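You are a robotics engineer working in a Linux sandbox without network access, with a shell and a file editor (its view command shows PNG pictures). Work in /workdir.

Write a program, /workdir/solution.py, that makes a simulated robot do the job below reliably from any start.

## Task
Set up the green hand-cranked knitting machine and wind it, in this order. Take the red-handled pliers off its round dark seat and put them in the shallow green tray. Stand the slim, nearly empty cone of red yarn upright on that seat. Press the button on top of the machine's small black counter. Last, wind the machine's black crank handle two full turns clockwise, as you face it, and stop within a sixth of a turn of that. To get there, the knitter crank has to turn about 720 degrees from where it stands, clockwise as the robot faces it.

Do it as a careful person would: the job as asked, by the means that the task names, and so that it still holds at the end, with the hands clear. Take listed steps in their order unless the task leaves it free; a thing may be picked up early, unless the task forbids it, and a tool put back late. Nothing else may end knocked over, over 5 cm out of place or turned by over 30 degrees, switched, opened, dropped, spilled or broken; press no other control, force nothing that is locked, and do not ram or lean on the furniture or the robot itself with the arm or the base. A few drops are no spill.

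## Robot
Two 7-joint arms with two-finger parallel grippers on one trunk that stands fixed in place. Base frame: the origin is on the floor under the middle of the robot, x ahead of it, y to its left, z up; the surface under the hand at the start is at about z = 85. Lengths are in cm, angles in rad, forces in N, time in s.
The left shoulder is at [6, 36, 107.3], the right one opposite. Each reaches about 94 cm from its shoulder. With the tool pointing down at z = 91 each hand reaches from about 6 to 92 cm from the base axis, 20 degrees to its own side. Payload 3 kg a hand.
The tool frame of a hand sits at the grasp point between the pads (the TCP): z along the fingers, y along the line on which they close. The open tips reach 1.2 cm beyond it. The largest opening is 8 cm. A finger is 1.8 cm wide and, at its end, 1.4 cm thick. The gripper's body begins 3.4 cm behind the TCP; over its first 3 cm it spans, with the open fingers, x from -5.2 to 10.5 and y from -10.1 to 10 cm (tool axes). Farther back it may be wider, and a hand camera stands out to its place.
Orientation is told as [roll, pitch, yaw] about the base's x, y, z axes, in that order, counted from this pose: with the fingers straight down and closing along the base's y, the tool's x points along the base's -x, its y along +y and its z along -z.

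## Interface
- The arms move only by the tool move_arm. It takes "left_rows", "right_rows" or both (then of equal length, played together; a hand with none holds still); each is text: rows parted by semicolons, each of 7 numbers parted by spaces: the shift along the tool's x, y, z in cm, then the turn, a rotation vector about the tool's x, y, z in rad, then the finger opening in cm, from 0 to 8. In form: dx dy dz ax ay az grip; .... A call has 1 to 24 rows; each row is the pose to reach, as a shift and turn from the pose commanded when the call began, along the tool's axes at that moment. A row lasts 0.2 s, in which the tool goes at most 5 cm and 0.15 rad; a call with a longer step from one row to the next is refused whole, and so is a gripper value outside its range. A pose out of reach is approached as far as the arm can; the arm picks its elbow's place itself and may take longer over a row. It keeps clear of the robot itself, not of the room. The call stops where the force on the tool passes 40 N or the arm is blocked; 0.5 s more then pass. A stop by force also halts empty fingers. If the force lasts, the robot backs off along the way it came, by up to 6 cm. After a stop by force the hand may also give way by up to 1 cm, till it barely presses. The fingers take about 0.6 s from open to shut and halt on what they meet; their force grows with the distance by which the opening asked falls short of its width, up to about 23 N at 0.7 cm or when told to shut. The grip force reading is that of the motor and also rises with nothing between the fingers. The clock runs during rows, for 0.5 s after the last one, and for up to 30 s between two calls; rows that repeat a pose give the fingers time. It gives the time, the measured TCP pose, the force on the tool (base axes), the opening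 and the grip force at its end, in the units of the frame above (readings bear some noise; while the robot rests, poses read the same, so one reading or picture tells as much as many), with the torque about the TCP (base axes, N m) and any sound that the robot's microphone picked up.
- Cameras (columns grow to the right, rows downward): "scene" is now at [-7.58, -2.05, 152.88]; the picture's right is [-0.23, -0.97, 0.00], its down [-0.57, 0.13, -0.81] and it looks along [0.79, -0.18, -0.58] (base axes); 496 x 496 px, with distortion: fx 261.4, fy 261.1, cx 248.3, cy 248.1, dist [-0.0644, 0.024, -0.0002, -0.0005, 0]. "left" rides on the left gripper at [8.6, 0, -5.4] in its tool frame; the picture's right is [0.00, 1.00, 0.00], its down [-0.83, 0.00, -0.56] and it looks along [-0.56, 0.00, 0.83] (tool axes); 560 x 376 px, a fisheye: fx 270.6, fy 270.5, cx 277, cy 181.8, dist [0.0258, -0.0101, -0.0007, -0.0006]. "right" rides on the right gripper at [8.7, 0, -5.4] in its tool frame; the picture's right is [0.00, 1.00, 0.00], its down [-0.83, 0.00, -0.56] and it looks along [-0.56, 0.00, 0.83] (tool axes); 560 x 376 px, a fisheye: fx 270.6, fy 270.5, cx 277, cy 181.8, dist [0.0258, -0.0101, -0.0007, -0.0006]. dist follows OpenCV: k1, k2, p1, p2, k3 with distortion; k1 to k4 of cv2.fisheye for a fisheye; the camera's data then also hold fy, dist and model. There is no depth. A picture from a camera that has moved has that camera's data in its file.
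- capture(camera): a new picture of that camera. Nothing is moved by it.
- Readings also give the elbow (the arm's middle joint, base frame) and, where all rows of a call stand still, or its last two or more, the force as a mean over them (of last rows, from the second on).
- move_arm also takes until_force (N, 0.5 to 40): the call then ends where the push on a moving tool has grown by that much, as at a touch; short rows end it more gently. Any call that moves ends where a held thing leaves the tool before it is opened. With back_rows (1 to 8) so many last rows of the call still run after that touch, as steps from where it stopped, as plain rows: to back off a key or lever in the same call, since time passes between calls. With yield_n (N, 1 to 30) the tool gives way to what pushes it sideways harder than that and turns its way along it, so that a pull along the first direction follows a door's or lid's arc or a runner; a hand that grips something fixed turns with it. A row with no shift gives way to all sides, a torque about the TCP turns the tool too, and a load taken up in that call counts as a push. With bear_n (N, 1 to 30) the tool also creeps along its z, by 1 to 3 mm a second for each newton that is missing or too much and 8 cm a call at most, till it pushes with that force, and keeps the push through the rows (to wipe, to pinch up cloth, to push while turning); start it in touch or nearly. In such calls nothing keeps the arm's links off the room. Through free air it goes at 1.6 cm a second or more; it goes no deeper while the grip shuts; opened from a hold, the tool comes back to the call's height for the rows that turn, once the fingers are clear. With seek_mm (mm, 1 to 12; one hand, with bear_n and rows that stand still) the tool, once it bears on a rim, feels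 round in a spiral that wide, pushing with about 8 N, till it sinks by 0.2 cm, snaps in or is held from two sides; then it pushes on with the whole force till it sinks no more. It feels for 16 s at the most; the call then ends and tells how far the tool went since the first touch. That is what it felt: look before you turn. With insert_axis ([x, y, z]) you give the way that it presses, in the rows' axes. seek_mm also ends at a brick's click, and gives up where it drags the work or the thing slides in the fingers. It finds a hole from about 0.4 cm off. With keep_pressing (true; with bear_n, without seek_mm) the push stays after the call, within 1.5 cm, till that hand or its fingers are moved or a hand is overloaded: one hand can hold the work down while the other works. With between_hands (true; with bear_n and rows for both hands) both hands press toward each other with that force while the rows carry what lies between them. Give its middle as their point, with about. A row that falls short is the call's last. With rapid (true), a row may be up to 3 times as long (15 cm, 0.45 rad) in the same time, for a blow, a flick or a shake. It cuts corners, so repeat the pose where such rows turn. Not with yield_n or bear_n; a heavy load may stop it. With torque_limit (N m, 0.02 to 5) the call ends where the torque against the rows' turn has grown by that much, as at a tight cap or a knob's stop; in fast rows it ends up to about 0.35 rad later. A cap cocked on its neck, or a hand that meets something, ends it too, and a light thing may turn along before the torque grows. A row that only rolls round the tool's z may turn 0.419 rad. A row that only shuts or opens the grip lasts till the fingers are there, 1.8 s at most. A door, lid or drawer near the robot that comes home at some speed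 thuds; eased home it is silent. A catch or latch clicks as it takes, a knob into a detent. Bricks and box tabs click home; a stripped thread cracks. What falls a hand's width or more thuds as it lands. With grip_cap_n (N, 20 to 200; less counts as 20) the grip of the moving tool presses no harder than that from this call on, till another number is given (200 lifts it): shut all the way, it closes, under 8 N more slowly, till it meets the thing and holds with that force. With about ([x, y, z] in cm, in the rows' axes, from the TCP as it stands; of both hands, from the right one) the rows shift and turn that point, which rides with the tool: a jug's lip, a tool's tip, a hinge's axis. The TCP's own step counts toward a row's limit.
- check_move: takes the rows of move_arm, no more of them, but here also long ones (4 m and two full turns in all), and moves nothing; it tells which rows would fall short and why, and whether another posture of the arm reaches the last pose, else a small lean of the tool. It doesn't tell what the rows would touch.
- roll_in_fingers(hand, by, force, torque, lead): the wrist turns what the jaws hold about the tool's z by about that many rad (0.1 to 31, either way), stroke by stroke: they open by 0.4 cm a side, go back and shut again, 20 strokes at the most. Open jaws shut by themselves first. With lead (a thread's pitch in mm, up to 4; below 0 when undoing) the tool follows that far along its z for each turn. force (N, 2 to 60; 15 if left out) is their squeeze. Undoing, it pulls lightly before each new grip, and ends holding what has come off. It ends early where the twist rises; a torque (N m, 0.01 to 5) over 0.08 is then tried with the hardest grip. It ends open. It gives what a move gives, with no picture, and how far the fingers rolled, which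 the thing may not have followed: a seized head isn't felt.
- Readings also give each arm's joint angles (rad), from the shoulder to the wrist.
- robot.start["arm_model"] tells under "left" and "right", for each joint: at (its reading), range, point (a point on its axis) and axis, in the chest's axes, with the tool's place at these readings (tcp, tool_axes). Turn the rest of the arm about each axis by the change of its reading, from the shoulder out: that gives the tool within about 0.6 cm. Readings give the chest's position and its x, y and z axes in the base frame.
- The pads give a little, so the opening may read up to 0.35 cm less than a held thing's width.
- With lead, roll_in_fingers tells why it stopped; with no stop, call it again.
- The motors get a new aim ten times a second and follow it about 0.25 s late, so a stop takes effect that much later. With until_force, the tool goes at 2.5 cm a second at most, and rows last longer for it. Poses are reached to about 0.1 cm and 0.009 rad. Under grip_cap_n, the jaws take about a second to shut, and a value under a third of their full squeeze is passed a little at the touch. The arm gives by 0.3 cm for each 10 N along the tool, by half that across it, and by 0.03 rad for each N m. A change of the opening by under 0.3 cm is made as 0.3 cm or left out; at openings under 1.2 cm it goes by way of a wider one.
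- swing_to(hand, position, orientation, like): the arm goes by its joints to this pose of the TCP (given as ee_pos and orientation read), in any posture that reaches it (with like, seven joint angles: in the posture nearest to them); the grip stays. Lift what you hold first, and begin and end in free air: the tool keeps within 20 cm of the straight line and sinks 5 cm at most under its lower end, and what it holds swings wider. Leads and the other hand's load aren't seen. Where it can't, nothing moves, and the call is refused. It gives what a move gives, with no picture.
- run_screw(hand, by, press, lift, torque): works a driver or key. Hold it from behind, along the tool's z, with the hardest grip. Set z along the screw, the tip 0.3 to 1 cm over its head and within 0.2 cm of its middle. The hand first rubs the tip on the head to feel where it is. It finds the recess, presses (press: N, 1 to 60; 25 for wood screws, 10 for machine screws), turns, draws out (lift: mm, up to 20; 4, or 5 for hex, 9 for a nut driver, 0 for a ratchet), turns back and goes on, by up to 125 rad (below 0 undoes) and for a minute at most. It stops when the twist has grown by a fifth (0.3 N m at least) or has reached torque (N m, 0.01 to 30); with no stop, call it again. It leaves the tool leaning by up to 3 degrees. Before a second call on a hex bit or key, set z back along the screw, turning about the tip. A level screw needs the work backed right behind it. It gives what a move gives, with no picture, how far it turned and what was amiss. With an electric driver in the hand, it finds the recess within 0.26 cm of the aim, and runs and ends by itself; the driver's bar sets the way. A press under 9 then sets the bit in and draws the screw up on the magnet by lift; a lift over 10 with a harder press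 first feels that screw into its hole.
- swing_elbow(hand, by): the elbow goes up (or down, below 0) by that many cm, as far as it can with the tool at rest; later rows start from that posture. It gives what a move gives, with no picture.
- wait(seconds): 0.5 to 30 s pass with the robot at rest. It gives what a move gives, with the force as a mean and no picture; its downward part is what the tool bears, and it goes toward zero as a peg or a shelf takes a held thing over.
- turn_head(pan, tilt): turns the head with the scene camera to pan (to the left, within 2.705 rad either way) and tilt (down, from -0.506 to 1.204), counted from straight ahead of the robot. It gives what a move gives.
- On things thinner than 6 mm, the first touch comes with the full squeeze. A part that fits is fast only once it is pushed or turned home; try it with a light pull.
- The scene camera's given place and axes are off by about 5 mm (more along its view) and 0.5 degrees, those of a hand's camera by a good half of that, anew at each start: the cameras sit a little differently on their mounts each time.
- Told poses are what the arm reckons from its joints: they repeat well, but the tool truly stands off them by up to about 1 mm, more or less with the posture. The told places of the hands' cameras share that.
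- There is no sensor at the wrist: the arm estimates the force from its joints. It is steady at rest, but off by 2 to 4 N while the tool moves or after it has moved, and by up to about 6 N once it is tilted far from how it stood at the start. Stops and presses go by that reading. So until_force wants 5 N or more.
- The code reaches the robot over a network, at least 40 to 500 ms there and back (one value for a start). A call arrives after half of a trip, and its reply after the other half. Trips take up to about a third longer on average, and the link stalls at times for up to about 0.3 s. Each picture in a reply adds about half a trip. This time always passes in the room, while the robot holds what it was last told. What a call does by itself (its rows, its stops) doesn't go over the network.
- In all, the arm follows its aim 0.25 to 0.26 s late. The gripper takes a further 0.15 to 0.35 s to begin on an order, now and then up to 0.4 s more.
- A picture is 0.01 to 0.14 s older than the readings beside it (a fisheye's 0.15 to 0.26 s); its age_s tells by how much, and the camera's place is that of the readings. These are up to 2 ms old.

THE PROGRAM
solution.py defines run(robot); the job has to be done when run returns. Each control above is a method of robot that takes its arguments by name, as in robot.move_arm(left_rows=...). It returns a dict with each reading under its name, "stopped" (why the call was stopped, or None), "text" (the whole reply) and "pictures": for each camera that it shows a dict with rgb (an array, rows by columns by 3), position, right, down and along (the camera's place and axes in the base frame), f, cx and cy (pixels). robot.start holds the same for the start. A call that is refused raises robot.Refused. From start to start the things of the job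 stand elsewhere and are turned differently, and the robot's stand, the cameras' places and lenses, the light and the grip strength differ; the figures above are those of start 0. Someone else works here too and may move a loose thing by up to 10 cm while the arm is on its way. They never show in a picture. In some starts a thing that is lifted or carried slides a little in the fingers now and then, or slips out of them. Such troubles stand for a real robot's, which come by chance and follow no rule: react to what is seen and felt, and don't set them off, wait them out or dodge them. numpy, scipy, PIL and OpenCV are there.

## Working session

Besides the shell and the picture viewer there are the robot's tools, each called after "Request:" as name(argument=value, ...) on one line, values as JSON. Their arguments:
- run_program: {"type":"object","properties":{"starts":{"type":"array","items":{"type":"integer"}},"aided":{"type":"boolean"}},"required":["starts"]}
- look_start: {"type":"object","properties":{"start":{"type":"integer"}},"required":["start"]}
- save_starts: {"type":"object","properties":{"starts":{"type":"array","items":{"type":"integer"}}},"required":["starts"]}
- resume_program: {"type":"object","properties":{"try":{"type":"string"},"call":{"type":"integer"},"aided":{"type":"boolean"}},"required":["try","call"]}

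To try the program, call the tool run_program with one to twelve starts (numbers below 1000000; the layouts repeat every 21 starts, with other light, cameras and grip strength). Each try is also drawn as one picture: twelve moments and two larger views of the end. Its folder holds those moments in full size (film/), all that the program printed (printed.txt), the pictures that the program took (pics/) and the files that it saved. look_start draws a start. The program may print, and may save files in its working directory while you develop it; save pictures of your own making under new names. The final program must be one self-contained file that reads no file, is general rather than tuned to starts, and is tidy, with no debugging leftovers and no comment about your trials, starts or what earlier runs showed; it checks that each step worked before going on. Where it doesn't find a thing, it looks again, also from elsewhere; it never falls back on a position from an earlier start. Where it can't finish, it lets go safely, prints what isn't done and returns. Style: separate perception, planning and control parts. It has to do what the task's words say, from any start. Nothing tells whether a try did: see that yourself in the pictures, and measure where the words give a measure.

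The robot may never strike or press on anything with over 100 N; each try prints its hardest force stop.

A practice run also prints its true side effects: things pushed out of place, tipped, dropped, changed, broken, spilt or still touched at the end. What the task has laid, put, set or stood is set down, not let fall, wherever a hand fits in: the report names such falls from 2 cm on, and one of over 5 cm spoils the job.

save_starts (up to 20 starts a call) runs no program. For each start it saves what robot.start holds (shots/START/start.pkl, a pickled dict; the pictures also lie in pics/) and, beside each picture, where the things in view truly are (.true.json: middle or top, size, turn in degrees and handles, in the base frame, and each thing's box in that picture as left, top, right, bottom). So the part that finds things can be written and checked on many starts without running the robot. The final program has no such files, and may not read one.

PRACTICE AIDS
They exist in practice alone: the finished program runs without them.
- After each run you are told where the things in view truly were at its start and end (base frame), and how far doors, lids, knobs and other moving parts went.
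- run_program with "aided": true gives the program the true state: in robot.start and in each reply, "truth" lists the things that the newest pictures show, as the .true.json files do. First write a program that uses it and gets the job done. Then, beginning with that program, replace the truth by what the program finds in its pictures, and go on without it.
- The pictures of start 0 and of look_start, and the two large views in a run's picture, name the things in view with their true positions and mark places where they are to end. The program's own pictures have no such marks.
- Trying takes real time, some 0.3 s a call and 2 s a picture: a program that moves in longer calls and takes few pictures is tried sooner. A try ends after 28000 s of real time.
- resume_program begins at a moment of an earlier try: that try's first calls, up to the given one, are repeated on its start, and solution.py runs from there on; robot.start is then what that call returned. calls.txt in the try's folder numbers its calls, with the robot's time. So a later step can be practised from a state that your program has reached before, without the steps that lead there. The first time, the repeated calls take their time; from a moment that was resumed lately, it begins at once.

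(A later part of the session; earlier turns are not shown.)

```bash
cd /workdir && ls -la . src dev runs && cat src/a_geometry.py
```

```text
.:
total 40
drwxr-xr-x  8 agent agent 4096 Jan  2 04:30 .
drwxr-xr-x 22 root  root  4096 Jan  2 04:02 ..
drwxr-xr-x  2 agent agent 4096 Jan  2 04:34 dev
drwxr-xr-x  2 agent agent 4096 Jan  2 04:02 pics
drwxr-xr-x  5 agent agent 4096 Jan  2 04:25 runs
drwxr-xr-x 23 agent agent 4096 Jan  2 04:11 shots
-rw-r--r--  1 agent agent 6460 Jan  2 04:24 solution.py
drwxr-xr-x  2 agent agent 4096 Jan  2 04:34 src
drwxr-xr-x  3 agent agent 4096 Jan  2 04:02 start0

dev:
total 22980
drwxr-xr-x 2 agent agent    4096 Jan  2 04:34 .
drwxr-xr-x 8 agent agent    4096 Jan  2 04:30 ..
-rw-r--r-- 1 agent agent 1140202 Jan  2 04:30 c1.png
-rw-r--r-- 1 agent agent 1402367 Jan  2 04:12 c2.png
-rw-r--r-- 1 agent agent    2235 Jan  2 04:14 cam.py
-rw-r--r-- 1 agent agent    1617 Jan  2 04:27 col.py
-rw-r--r-- 1 agent agent     186 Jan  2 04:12 crop.py
-rw-r--r-- 1 agent agent    1890 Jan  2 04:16 ctl.py
-rw-r--r-- 1 agent agent    1522 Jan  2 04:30 dims.py
-rw-r--r-- 1 agent agent    1158 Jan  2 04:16 e1.py
-rw-r--r-- 1 agent agent    1461 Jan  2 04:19 e2.py
-rw-r--r-- 1 agent agent    1632 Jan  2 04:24 e3.py
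-rw-r--r-- 1 agent agent    1216 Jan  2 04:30 ev1.py
-rw-r--r-- 1 agent agent     825 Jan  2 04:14 g1.py
-rw-r--r-- 1 agent agent     550 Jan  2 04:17 g2.py
-rw-r--r-- 1 agent agent    2938 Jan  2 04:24 kin.py
-rw-r--r-- 1 agent agent    1213 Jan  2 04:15 kin0.py
-rw-r--r-- 1 agent agent    1953 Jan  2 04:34 lib.py
-rw-r--r-- 1 agent agent 2895196 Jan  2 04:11 m_left_0.png
-rw-r--r-- 1 agent agent 2700497 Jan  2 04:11 m_left_1.png
-rw-r--r-- 1 agent agent  936440 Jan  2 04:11 m_left_2.png
-rw-r--r-- 1 agent agent 2646588 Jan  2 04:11 m_right_0.png
-rw-r--r-- 1 agent agent 2749417 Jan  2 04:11 m_right_1.png
-rw-r--r-- 1 agent agent  890780 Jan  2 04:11 m_right_2.png
-rw-r--r-- 1 agent agent 3454437 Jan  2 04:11 m_scene_0.png
-rw-r--r-- 1 agent agent 3460706 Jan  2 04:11 m_scene_1.png
-rw-r--r-- 1 agent agent 1136758 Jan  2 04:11 m_scene_2.png
-rw-r--r-- 1 agent agent     478 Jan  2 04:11 mont.py
-rw-r--r-- 1 agent agent     858 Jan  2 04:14 ortho.py
-rw-r--r-- 1 agent agent     954 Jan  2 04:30 ov1.py
-rw-r--r-- 1 agent agent    1054 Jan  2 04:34 pl1.py
-rw-r--r-- 1 agent agent     877 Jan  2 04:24 t1.py
-rw-r--r-- 1 agent agent     988 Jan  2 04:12 tab2.py
-rw-r--r-- 1 agent agent     566 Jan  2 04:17 tile.py

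runs:
total 20
drwxr-xr-x 5 agent agent 4096 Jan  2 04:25 .
drwxr-xr-x 8 agent agent 4096 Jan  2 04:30 ..
drwxr-xr-x 4 agent agent 4096 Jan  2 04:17 003_start0
drwxr-xr-x 4 agent agent 4096 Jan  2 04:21 004_start11
drwxr-xr-x 4 agent agent 4096 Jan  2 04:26 005_start3

src:
total 64
drwxr-xr-x 2 agent agent  4096 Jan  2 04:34 .
drwxr-xr-x 8 agent agent  4096 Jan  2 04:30 ..
-rw-r--r-- 1 agent agent  5536 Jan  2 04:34 a_geometry.py
-rw-r--r-- 1 agent agent 16085 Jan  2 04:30 b_percept.py
-rw-r--r-- 1 agent agent 29397 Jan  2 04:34 c_plan.py
"""Set up the hand-cranked knitting machine and wind it.

Pliers from the seat into the tray, the yarn cone onto the seat, the counter's
button pressed, the crank wound two turns clockwise.

Parts: geometry and shapes, perception, planning, control, and the job itself.
Lengths are in cm, angles in rad, forces in N; places are in the base frame.
"""
import itertools
from dataclasses import dataclass

import cv2
import numpy as np
from scipy.spatial.distance import cdist
from scipy.spatial.transform import Rotation

# =============================================================================
# Geometry and shapes
# =============================================================================

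X, Y, Z = np.eye(3)
HANDS = ("left", "right")
FINGERS_DOWN = np.diag([-1.0, 1.0, -1.0])


def unit(v):
    v = np.asarray(v, float)
    return v / np.maximum(np.linalg.norm(v, axis=-1, keepdims=True), 1e-9)


def wrap(angle):
    return (angle + np.pi) % (2 * np.pi) - np.pi


def turn(axis, angle):
    """Rotation matrices about the x, y or z axis (0, 1, 2); angle may be an array."""
    angle = np.asarray(angle, float)
    i, j = (axis + 1) % 3, (axis + 2) % 3
    m = np.zeros(angle.shape + (3, 3))
    m[..., axis, axis] = 1
    m[..., i, i] = m[..., j, j] = np.cos(angle)
    m[..., j, i] = np.sin(angle)
    m[..., i, j] = -m[..., j, i]
    return m


def rotvec(matrix):
    return Rotation.from_matrix(matrix).as_rotvec()


def rotation(vector):
    return Rotation.from_rotvec(vector).as_matrix()


def axes_from(z, x):
    """The frame with this z axis whose x axis is nearest to x."""
    z = unit(z)
    x = unit(x - z * np.dot(z, x))
    return np.column_stack([x, np.cross(z, x), z])


def bearing(v):
    return np.arctan2(v[1], v[0])


class Pose:
    """A place p and axes R."""

    def __init__(self, p=(0, 0, 0), R=np.eye(3)):
        self.p, self.R = np.array(p, float), R

    @classmethod
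    def flat(cls, x, y, z, yaw):
        return cls((x, y, z), turn(2, yaw))

    def __call__(self, points):
        return np.asarray(points, float) @ self.R.T + self.p

    def __mul__(self, other):
        return Pose(self(other.p), self.R @ other.R)

    def local(self, points):
        return (np.asarray(points, float) - self.p) @ self.R

    def inverse(self):
        return Pose(-self.p @ self.R, self.R.T)

    def moved(self, shift):
        return Pose(self.p + shift, self.R)

    def backed(self, distance):
        return self.moved(-distance * self.R[:, 2])

    def distance(self, other):
        return np.linalg.norm(self.p - other.p)

    def angle(self, other):
        return np.linalg.norm(rotvec(self.R.T @ other.R))

    @property
    def yaw(self):
        return bearing(self.R[:, 0])


def box(low, high):
    return np.array(list(itertools.product(*zip(low, high))), float)


def rings(profile, centre=(0, 0), count=24):
    """Points of a body of revolution about z, from (height, radius) pairs."""
    a = np.linspace(0, 2 * np.pi, count, endpoint=False)
    return np.vstack([np.column_stack([centre[0] + r * np.cos(a), centre[1] + r * np.sin(a),
                                       np.full(count, z)]) for z, r in profile])


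def beads(start, end, count, radius):
    """Spheres (x, y, z, radius) along a line."""
    return np.column_stack([np.linspace(start, end, count), np.full(count, radius)])


BENCH_Z = 85.0

# The machine, from the point of the bench under the seat's middle: x to its back, y to its left.
PLATE = ((-14.7, -44.7, 0.0), (15.8, 10.7, 1.5))
SEAT_RADIUS, SEAT_TOP = 8.4, 2.1
COUNTER = ((-14.0, -16.85, 1.5), (-10.0, -10.15, 5.8))
BUTTON = np.array([-12.0, -13.5, 7.1])
BUTTON_TRAVEL = 0.4
HEAD_AXIS = (1.0, -27.0)
HEAD_DRUMS = ((0.0, 20.0, 12.0), (19.0, 24.0, 12.0), (24.0, 36.0, 9.5))  # low, high, radius
GEARBOX = ((-17.0, -31.5, 13.0), (-6.0, -22.5, 23.5))
MAST = ((14.0, -14.0, 0.0), (14.0, -14.0, 51.0), (0.0, 0.0, 51.0))
CRANK_AXIS = (-27.0, 18.5)  # y, z
CRANK_RADIUS = 7.0
HANDLE_END, HANDLE_ROOT, HANDLE_RADIUS = -23.0, -16.2, 1.05

# The tray, from the middle of its underside, x along its long side.
TRAY_OUTER, TRAY_INNER, TRAY_FLOOR, TRAY_RIM = (10.65, 7.65), (9.5, 6.5), 0.4, 3.5

# The cone, from the middle of its foot: (height, radius).
CONE_YARN = ((0.7, 3.3), (2.2, 3.65), (14.8, 2.6), (15.8, 1.9))
CONE_TUBE = ((15.9, 1.85), (17.4, 1.75))
CONE_HEIGHT = 17.4

# The pliers, from their middle, x toward the jaws: (x, y, radius) along one handle.
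PLIERS_HANDLE = ((0.9, 1.5, 0.8), (-4.0, 2.05, 0.73), (-8.0, 2.05, 0.66))
PLIERS_HEAD = ((3.2, 1.2), (7.0, 1.2), (8.65, 0.65))  # x, half width
PLIERS_RISE = 0.8  # of their middle over what they lie on


def handle_point(angle, x):
    """A point of the crank handle's axis; the angle runs clockwise from the bottom."""
    return np.array([x, CRANK_AXIS[0] + CRANK_RADIUS * np.sin(angle),
                     CRANK_AXIS[1] - CRANK_RADIUS * np.cos(angle)])


def cone_radius(height):
    return np.interp(height, *zip(*(CONE_YARN + CONE_TUBE)))


def upright(cone):
    return cone.R[2, 2] > np.cos(0.25)


def surface_under(point, machine, tray=None):
    """Height of the seat, plate, tray floor or bench at a place."""
    x, y, _ = machine.local(point)
    if np.hypot(x, y) < SEAT_RADIUS:
        return machine.p[2] + SEAT_TOP
    if PLATE[0][0] < x < PLATE[1][0] and PLATE[0][1] < y < PLATE[1][1]:
        return machine.p[2] + PLATE[1][2]
    if tray is not None and (np.abs(tray.local(point)[:2]) < TRAY_INNER).all():
        return tray.p[2] + TRAY_FLOOR
    return machine.p[2]
```

```bash
cd /workdir && cat src/b_percept.py
```

```text
# =============================================================================
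# Perception: colour classes, and shape models fitted to their silhouettes
# =============================================================================

def ramp(value, no, yes):
    return np.clip((value - no) / (yes - no), 0, 1)


def likeness(rgb, colour):
    """How much each pixel looks like a colour class, from 0 to 1."""
    r, g, b = np.moveaxis(rgb.astype(np.float32) + 4, -1, 0)
    high, low = np.maximum(np.maximum(r, g), b), np.minimum(np.minimum(r, g), b)
    if colour == "enamel":
        terms = ramp(r / g, 0.92, 0.76), ramp(b / g, 1.02, 0.92), ramp(b / g, 0.45, 0.58), ramp(g, 35, 60)
    elif colour == "tray":
        terms = ramp(r / g, 0.75, 0.5), ramp(b / g, 0.72, 0.6), ramp(g, 25, 45)
    elif colour == "yarn":
        terms = ramp(g / r, 0.5, 0.2), ramp(b / r, 0.5, 0.3), ramp(r, 35, 60)
    elif colour == "grip":
        terms = ramp(g / r, 0.72, 0.48), ramp(b / g, 0.5, 0.68), ramp(g / r, 0.1, 0.17), ramp(r, 45, 70)
    elif colour == "steel":
        terms = ramp(low / high, 0.74, 0.86), ramp(high, 95, 140)
    elif colour == "seat":
        terms = (ramp(low / high, 0.72, 0.86),)
    elif colour == "black":
        terms = ramp(high, 105, 65), ramp(high - low, 36, 20)
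    elif colour == "orange":
        terms = ramp(g / r, 0.7, 0.62), ramp(g / r, 0.3, 0.4), ramp(b / r, 0.38, 0.28), ramp(r, 90, 130)
    else:
        raise ValueError(colour)
    return np.minimum.reduce(terms)


class View:
    """A picture with its camera; for a hand's camera also the tool's pose and opening."""

    def __init__(self, picture, tool=None, gap=8.0):
        self.rgb, self.tool, self.gap = np.ascontiguousarray(picture["rgb"]), tool, gap
        self.camera = Pose(picture["position"],
                           axes_from(np.array(picture["along"]), np.array(picture["right"])))
        self.focal = np.array([picture["f"], picture.get("fy", picture["f"])])
        self.centre = np.array([picture["cx"], picture["cy"]])
        self.dist = np.array(picture["dist"], float)
        self.fisheye = picture["model"] == "fisheye"

    def pixels(self, points):
        """Where points show in the picture, and whether they can be seen there."""
        x, y, z = np.moveaxis(self.camera.local(points), -1, 0)
        off_axis = np.arctan2(np.hypot(x, y), z)
        if self.fisheye:
            scale = np.polyval([*self.dist[3::-1], 1], off_axis ** 2) * off_axis / (np.hypot(x, y) + 1e-9)
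            u, v = x * scale, y * scale
        else:
            k1, k2, p1, p2, k3 = self.dist
            x, y = x / np.maximum(z, 1e-3), y / np.maximum(z, 1e-3)
            r2 = np.minimum(x * x + y * y, 9)
            scale = 1 + r2 * (k1 + r2 * (k2 + r2 * k3))
            u = x * scale + 2 * p1 * x * y + p2 * (r2 + 2 * x * x)
            v = y * scale + 2 * p2 * x * y + p1 * (r2 + 2 * y * y)
        uv = np.stack([u, v], -1) * self.focal + self.centre
        seen = (off_axis < 1.0) & (uv > 1).all(-1) & (uv < np.array(self.rgb.shape[1::-1]) - 2).all(-1)
        if self.tool is not None:
            seen &= ~self._behind_hand(points)
        return uv, seen

    def _behind_hand(self, points):
        """Whether the own fingers or gripper body cover the way to these points."""
        eye = self.tool.local(self.camera.p)
        ray = self.tool.local(points) - eye
        covered = np.zeros(ray.shape[:-1], bool)
        for face in (2.3, 1.1, 0.0, -1.1):
            reach = (face - eye[0]) / np.minimum(ray[..., 0], -1e-6)
            y, z = np.abs(eye[1] + reach * ray[..., 1]), eye[2] + reach * ray[..., 2]
            covered |= (z < -3.1) & (y < 11)
            if face < 2:
                out = y - self.gap / 2
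                covered |= (z < 1.5) & (out > -0.3) & (out < 1.5 + 0.5 * np.maximum(-z, 0))
        return covered

    def sample(self, points):
        """The picture's colours at a grid of points, and which of them are seen."""
        uv, seen = self.pixels(points)
        uv = np.clip(uv, -10, 5000).astype(np.float32)
        return cv2.remap(self.rgb, uv[..., 0], uv[..., 1], cv2.INTER_LINEAR), seen

    def blobs(self, colour, height, least, join=0.0, hidden=()):
        """Patches of a colour as they would lie at a height, largest first, each as its points."""
        cell = 0.5
        xs, ys = np.meshgrid(np.arange(15, 125, cell), np.arange(-95, 105, cell), indexing="ij")
        grid = np.stack([xs, ys, np.full_like(xs, height)], -1)
        rgb, seen = self.sample(grid)
        mask = ((likeness(rgb, colour) > 0.5) & seen).astype(np.uint8)
        for solid in hidden:
            rays = solid - self.camera.p
            shade = self.camera.p + rays * (height - self.camera.p[2]) / np.minimum(rays[:, 2:], -0.5)
            corners = ((shade[:, 1::-1] - grid[0, 0, 1::-1]) / cell).astype(np.int32)
            cv2.fillConvexPoly(mask, cv2.convexHull(corners), 0)
        if join:
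            lumps = cv2.dilate(mask, np.ones((int(join / cell),) * 2, np.uint8))
        else:
            lumps = mask = cv2.morphologyEx(mask, cv2.MORPH_OPEN, np.ones((5, 5), np.uint8))
        count, labels = cv2.connectedComponents(lumps)
        patches = [grid[(labels == i) & (mask > 0)] for i in range(1, count)]
        return sorted((p for p in patches if len(p) * cell ** 2 >= least), key=len, reverse=True)


class Window:
    """The surroundings of a point, redrawn as a distortion-free picture to paint models into."""

    def __init__(self, view, middle, radius, size=220, hidden=()):
        way = middle - view.camera.p
        self.camera = Pose(view.camera.p, axes_from(way, view.camera.R[:, 0]))
        half_angle = np.arcsin(min(radius / np.linalg.norm(way), 0.85))
        self.size, self.focal = size, size / 2 / np.tan(half_angle)
        u, v = (np.indices((size, size))[::-1] - size / 2) / self.focal
        self.rgb, self.seen = view.sample(self.camera(np.stack([u, v, np.ones_like(u)], -1)))
        self.seen &= self.paint([(solid, "hidden") for solid in hidden]) == 0
        self._votes = {}

    def paint(self, parts):
        """An image of part numbers, from 1; later parts cover earlier ones."""
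        image = np.zeros((self.size, self.size), np.uint8)
        for number, (points, _) in enumerate(parts, 1):
            local = self.camera.local(points)
            uv = local[:, :2] / np.maximum(local[:, 2:], 1.0) * self.focal + self.size / 2
            hull = cv2.convexHull(np.round(uv * 16).astype(np.int32))
            cv2.fillConvexPoly(image, hull, number, shift=4)
        return image

    def votes(self, colour):
        """Per pixel: 1 for this colour, -1 against it, 0 where nothing is known."""
        if colour not in self._votes:
            votes = np.zeros(self.seen.shape) if colour is None else 2 * likeness(self.rgb, colour) - 1
            self._votes[colour] = (votes * self.seen).astype(np.float32)
        return self._votes[colour]

    def score(self, parts):
        image = self.paint(parts)
        total = 0.0
        for number, (_, colour) in enumerate(parts, 1):
            if colour is not None:
                total += self.votes(colour)[image == number].sum()
        return total

    def agreement(self, parts, colour):
        """Overlap over union of model and picture for one colour, and the share of the model seen."""
        numbers = [i for i, (_, c) in enumerate(parts, 1) if c == colour]
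        model, shown = np.isin(self.paint(parts), numbers), self.votes(colour) > 0
        near = cv2.dilate(model.astype(np.uint8), np.ones((self.size // 8,) * 2, np.uint8)) > 0
        union = ((model & self.seen) | (shown & near)).sum()
        return (model & shown).sum() / max(union, 1), (model & self.seen).sum() / max(model.sum(), 1)


def climb(score, start, steps, halvings=5):
    """Pattern search for the values that maximise a score."""
    best, steps = np.array(start, float), np.array(steps, float)
    top = score(best)
    for _ in range(halvings):
        for _ in range(12):
            before = best
            for move in np.vstack([np.diag(steps), -np.diag(steps)]):
                if move.any() and (value := score(best + move)) > top:
                    best, top = best + move, value
            if best is before:
                break
            if (value := score(2 * best - before)) > top:
                best, top = 2 * best - before, value
        steps = steps / 2
    return best, top


def placed(pose, parts):
    return [(pose(points), colour) for points, colour in parts]


def fit(windows, parts, pose_of, guesses, steps):
    """The pose at which a model best matches the windows, searched from the best of some guesses."""
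    def score(values):
        shown = placed(pose_of(*values), parts)
        return sum(window.score(shown) for window in windows)

    guesses = sorted(guesses, key=score, reverse=True)[:4]
    rough = max((climb(score, guess, steps, 2) for guess in guesses), key=lambda found: found[1])
    return pose_of(*climb(score, rough[0], np.array(steps) / 2)[0])


def convincing(window, pose, parts, colour, overlap, share=0.35):
    found, seen = window.agreement(placed(pose, parts), colour)
    return found > overlap and seen > share


def pliers_parts():
    ball = rings([(-0.9, 0.45), (-0.5, 0.87), (0, 1), (0.5, 0.87), (0.9, 0.45)], count=8)
    parts = [(np.array([(x, s * w, z) for x, w in PLIERS_HEAD for s in (-1, 1) for z in (-0.4, 0.4)]), "steel")]
    for side in (-1, 1):
        knots = [ball * r + (x, side * y, 0) for x, y, r in PLIERS_HANDLE]
        parts += [(np.vstack(pair), "grip") for pair in zip(knots, knots[1:])]
    return parts


COUNTER_PARTS = [(box(*COUNTER), "black")]
MACHINE_PARTS = [(box(*PLATE), "enamel"),
                 (rings([(PLATE[1][2], SEAT_RADIUS), (SEAT_TOP, SEAT_RADIUS)]), "seat"), *COUNTER_PARTS]
TRAY_PARTS = [(np.vstack([box((*-np.array(TRAY_OUTER), TRAY_RIM - 0.6), (*TRAY_OUTER, TRAY_RIM)),
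                          box((*(-0.5 - np.array(TRAY_INNER)), 0), (*(0.5 + np.array(TRAY_INNER)), 0))]), "tray")]
CONE_PARTS = [(rings(CONE_YARN), "yarn"), (rings(CONE_TUBE), None)]
PLIERS_PARTS = pliers_parts()


def cone_cover(cone):
    """What the cone hides, with a margin; nothing if its place is unknown."""
    return [] if cone is None else [cone(rings([(-0.5, 4.8), (CONE_HEIGHT + 0.7, 3.2)]))]


def pliers_cover(pliers):
    return [] if pliers is None else [pliers(box((-9.4, -3.4, -1.1), (9.4, 3.4, 1.1)))]


def head_cover(machine):
    """What the machine's head, legs and crank hide."""
    sweep = [handle_point(a, x) for a in np.arange(0, 6.3, 0.5) for x in (HANDLE_END - 1, HANDLE_ROOT)]
    return [machine(rings([(1.6, 11.5), (24, 13), (36, 9)], HEAD_AXIS)), machine(np.array(sweep))]


def find_machine(view):
    """The machine's pose from a picture that shows most of its base plate, or None."""
    for patch in view.blobs("enamel", BENCH_Z + PLATE[1][2], 300, join=3)[:2]:
        middle = np.median(patch, axis=0)
        window = Window(view, middle, 55, size=130)
        guesses = [(middle[0] + dx, middle[1] + dy, yaw)
                   for dx in range(-24, 9, 4) for dy in range(4, 33, 4) for yaw in (-0.4, -0.2, 0, 0.2, 0.4)]
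        rough = fit([window], MACHINE_PARTS, lambda x, y, yaw: Pose.flat(x, y, BENCH_Z, yaw), guesses, (2, 2, 0.06))
        if machine := refine_machine(view, rough):
            return machine
    return None


def refine_machine(view, guess, hidden=()):
    """The machine's pose near a guess, from its plate, seat and counter, or None."""
    window = Window(view, guess((0, -14, 2)), 34, size=340, hidden=[*head_cover(guess), *hidden])
    machine = fit([window], MACHINE_PARTS, lambda x, y, yaw: Pose.flat(x, y, guess.p[2], yaw),
                  [(*guess.p[:2], guess.yaw)], (0.8, 0.8, 0.02))
    return machine if convincing(window, machine, MACHINE_PARTS, "enamel", 0.65, 0.15) else None


def find_button(view, machine):
    """The top of the button, from the counter's outline, or None."""
    window = Window(view, machine(BUTTON - 2 * Z), 8)
    pose = fit([window], COUNTER_PARTS, lambda x, y: machine.moved((x, y, 0)), [(0, 0)], (0.4, 0.4))
    good = convincing(window, pose, COUNTER_PARTS, "black", 0.6, 0.7) and pose.distance(machine) < 1.5
    return pose(BUTTON) if good else None


def find_crank(view, machine):
    """The crank's angle, clockwise from the bottom, or None."""
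    rod = rings([(HANDLE_END, HANDLE_RADIUS), (HANDLE_ROOT, 0.9 * HANDLE_RADIUS)])[:, ::-1]
    window = Window(view, machine(((HANDLE_END + HANDLE_ROOT) / 2, *CRANK_AXIS)), 11,
                    hidden=[machine(box(np.array(COUNTER[0]) - 0.5, np.array(COUNTER[1]) + (0.5, 0.5, 1.3)))])

    def pose_of(angle):
        return machine * Pose(handle_point(angle, 0))

    handle = fit([window], [(rod, "black")], pose_of, np.arange(0, 6.28, 0.07)[:, None], (0.04,))
    if not convincing(window, handle, [(rod, "black")], "black", 0.45):
        return None
    _, y, z = machine.local(handle.p)
    return np.arctan2(y - CRANK_AXIS[0], CRANK_AXIS[1] - z)


def find_tray(view, bench, hidden=()):
    """The tray's pose, or None."""
    for patch in view.blobs("tray", bench + TRAY_RIM, 70)[:2]:
        middle = patch.mean(0)
        window = Window(view, middle, 19, hidden=hidden)
        tray = fit([window], TRAY_PARTS, lambda x, y, yaw: Pose.flat(x, y, bench, yaw),
                   [(*middle[:2], yaw) for yaw in np.arange(0, 3.1, 0.2)], (1.5, 1.5, 0.1))
        if convincing(window, tray, TRAY_PARTS, "tray", 0.75, 0.5):
            return tray
    return None


def find_pliers(view, machine, tray=None, cone=None):
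    """The pose of the pliers where they lie, or None."""
    hidden = cone_cover(cone)
    for patch in view.blobs("grip", machine.p[2] + 2, 4, join=4, hidden=hidden)[:6]:
        if np.ptp(patch, axis=0).max() > 22:
            continue
        level = surface_under(patch.mean(0), machine, tray) + PLIERS_RISE
        ray = patch.mean(0) - view.camera.p
        middle = view.camera.p + ray * (level - view.camera.p[2]) / ray[2]
        window = Window(view, middle, 15, size=260, hidden=hidden)

        def pose_of(x, y, yaw):
            return Pose.flat(x, y, level, yaw) * Pose(3.5 * X)

        pliers = fit([window], PLIERS_PARTS, pose_of,
                     [(*middle[:2], yaw) for yaw in np.arange(0, 6.28, 0.2)], (0.8, 0.8, 0.1))
        level = surface_under(pliers(X), machine, tray) + PLIERS_RISE
        pliers = fit([window], PLIERS_PARTS, pose_of, [(*pliers(-3.5 * X)[:2], pliers.yaw)], (0.3, 0.3, 0.03))
        if convincing(window, pliers, PLIERS_PARTS, "grip", 0.5):
            return pliers
    return None


def tilted_cone(x, y, z, yaw, tilt):
    """The cone with its middle at a place and its axis tilted from upright toward a bearing."""
    return Pose((x, y, z), turn(2, yaw) @ turn(1, tilt)) * Pose(-CONE_HEIGHT / 2 * Z)


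def find_cone(view, machine):
    """The pose of the cone, standing or lying, or None."""
    bench, lean = machine.p[2], np.pi / 2 + 0.09
    for patch in view.blobs("yarn", bench + 5, 30)[:3]:
        middle = np.median(patch, axis=0)
        ray = middle - view.camera.p
        spots = [view.camera.p + ray * (z - view.camera.p[2]) / ray[2] for z in bench + np.array([3, 6, 9, 12])]
        window = Window(view, spots[2], 17)

        def standing(x, y):
            return Pose((x, y, surface_under((x, y, 0), machine)))

        def lying(x, y, yaw):
            return tilted_cone(x, y, surface_under((x, y, 0), machine) + cone_radius(CONE_HEIGHT / 2), yaw, lean)

        cone = fit([window], CONE_PARTS, standing, [spot[:2] for spot in spots], (1.5, 1.5))
        if not convincing(window, cone, CONE_PARTS, "yarn", 0.88):
            fallen = fit([window], CONE_PARTS, lying,
                         [(*spots[0][:2], yaw) for yaw in np.arange(0, 6.28, 0.3)], (1.5, 1.5, 0.15))
            cone = max(cone, fallen, key=lambda pose: window.score(placed(pose, CONE_PARTS)))
        if convincing(window, cone, CONE_PARTS, "yarn", 0.7, 0.5):
            return cone
    return None
```

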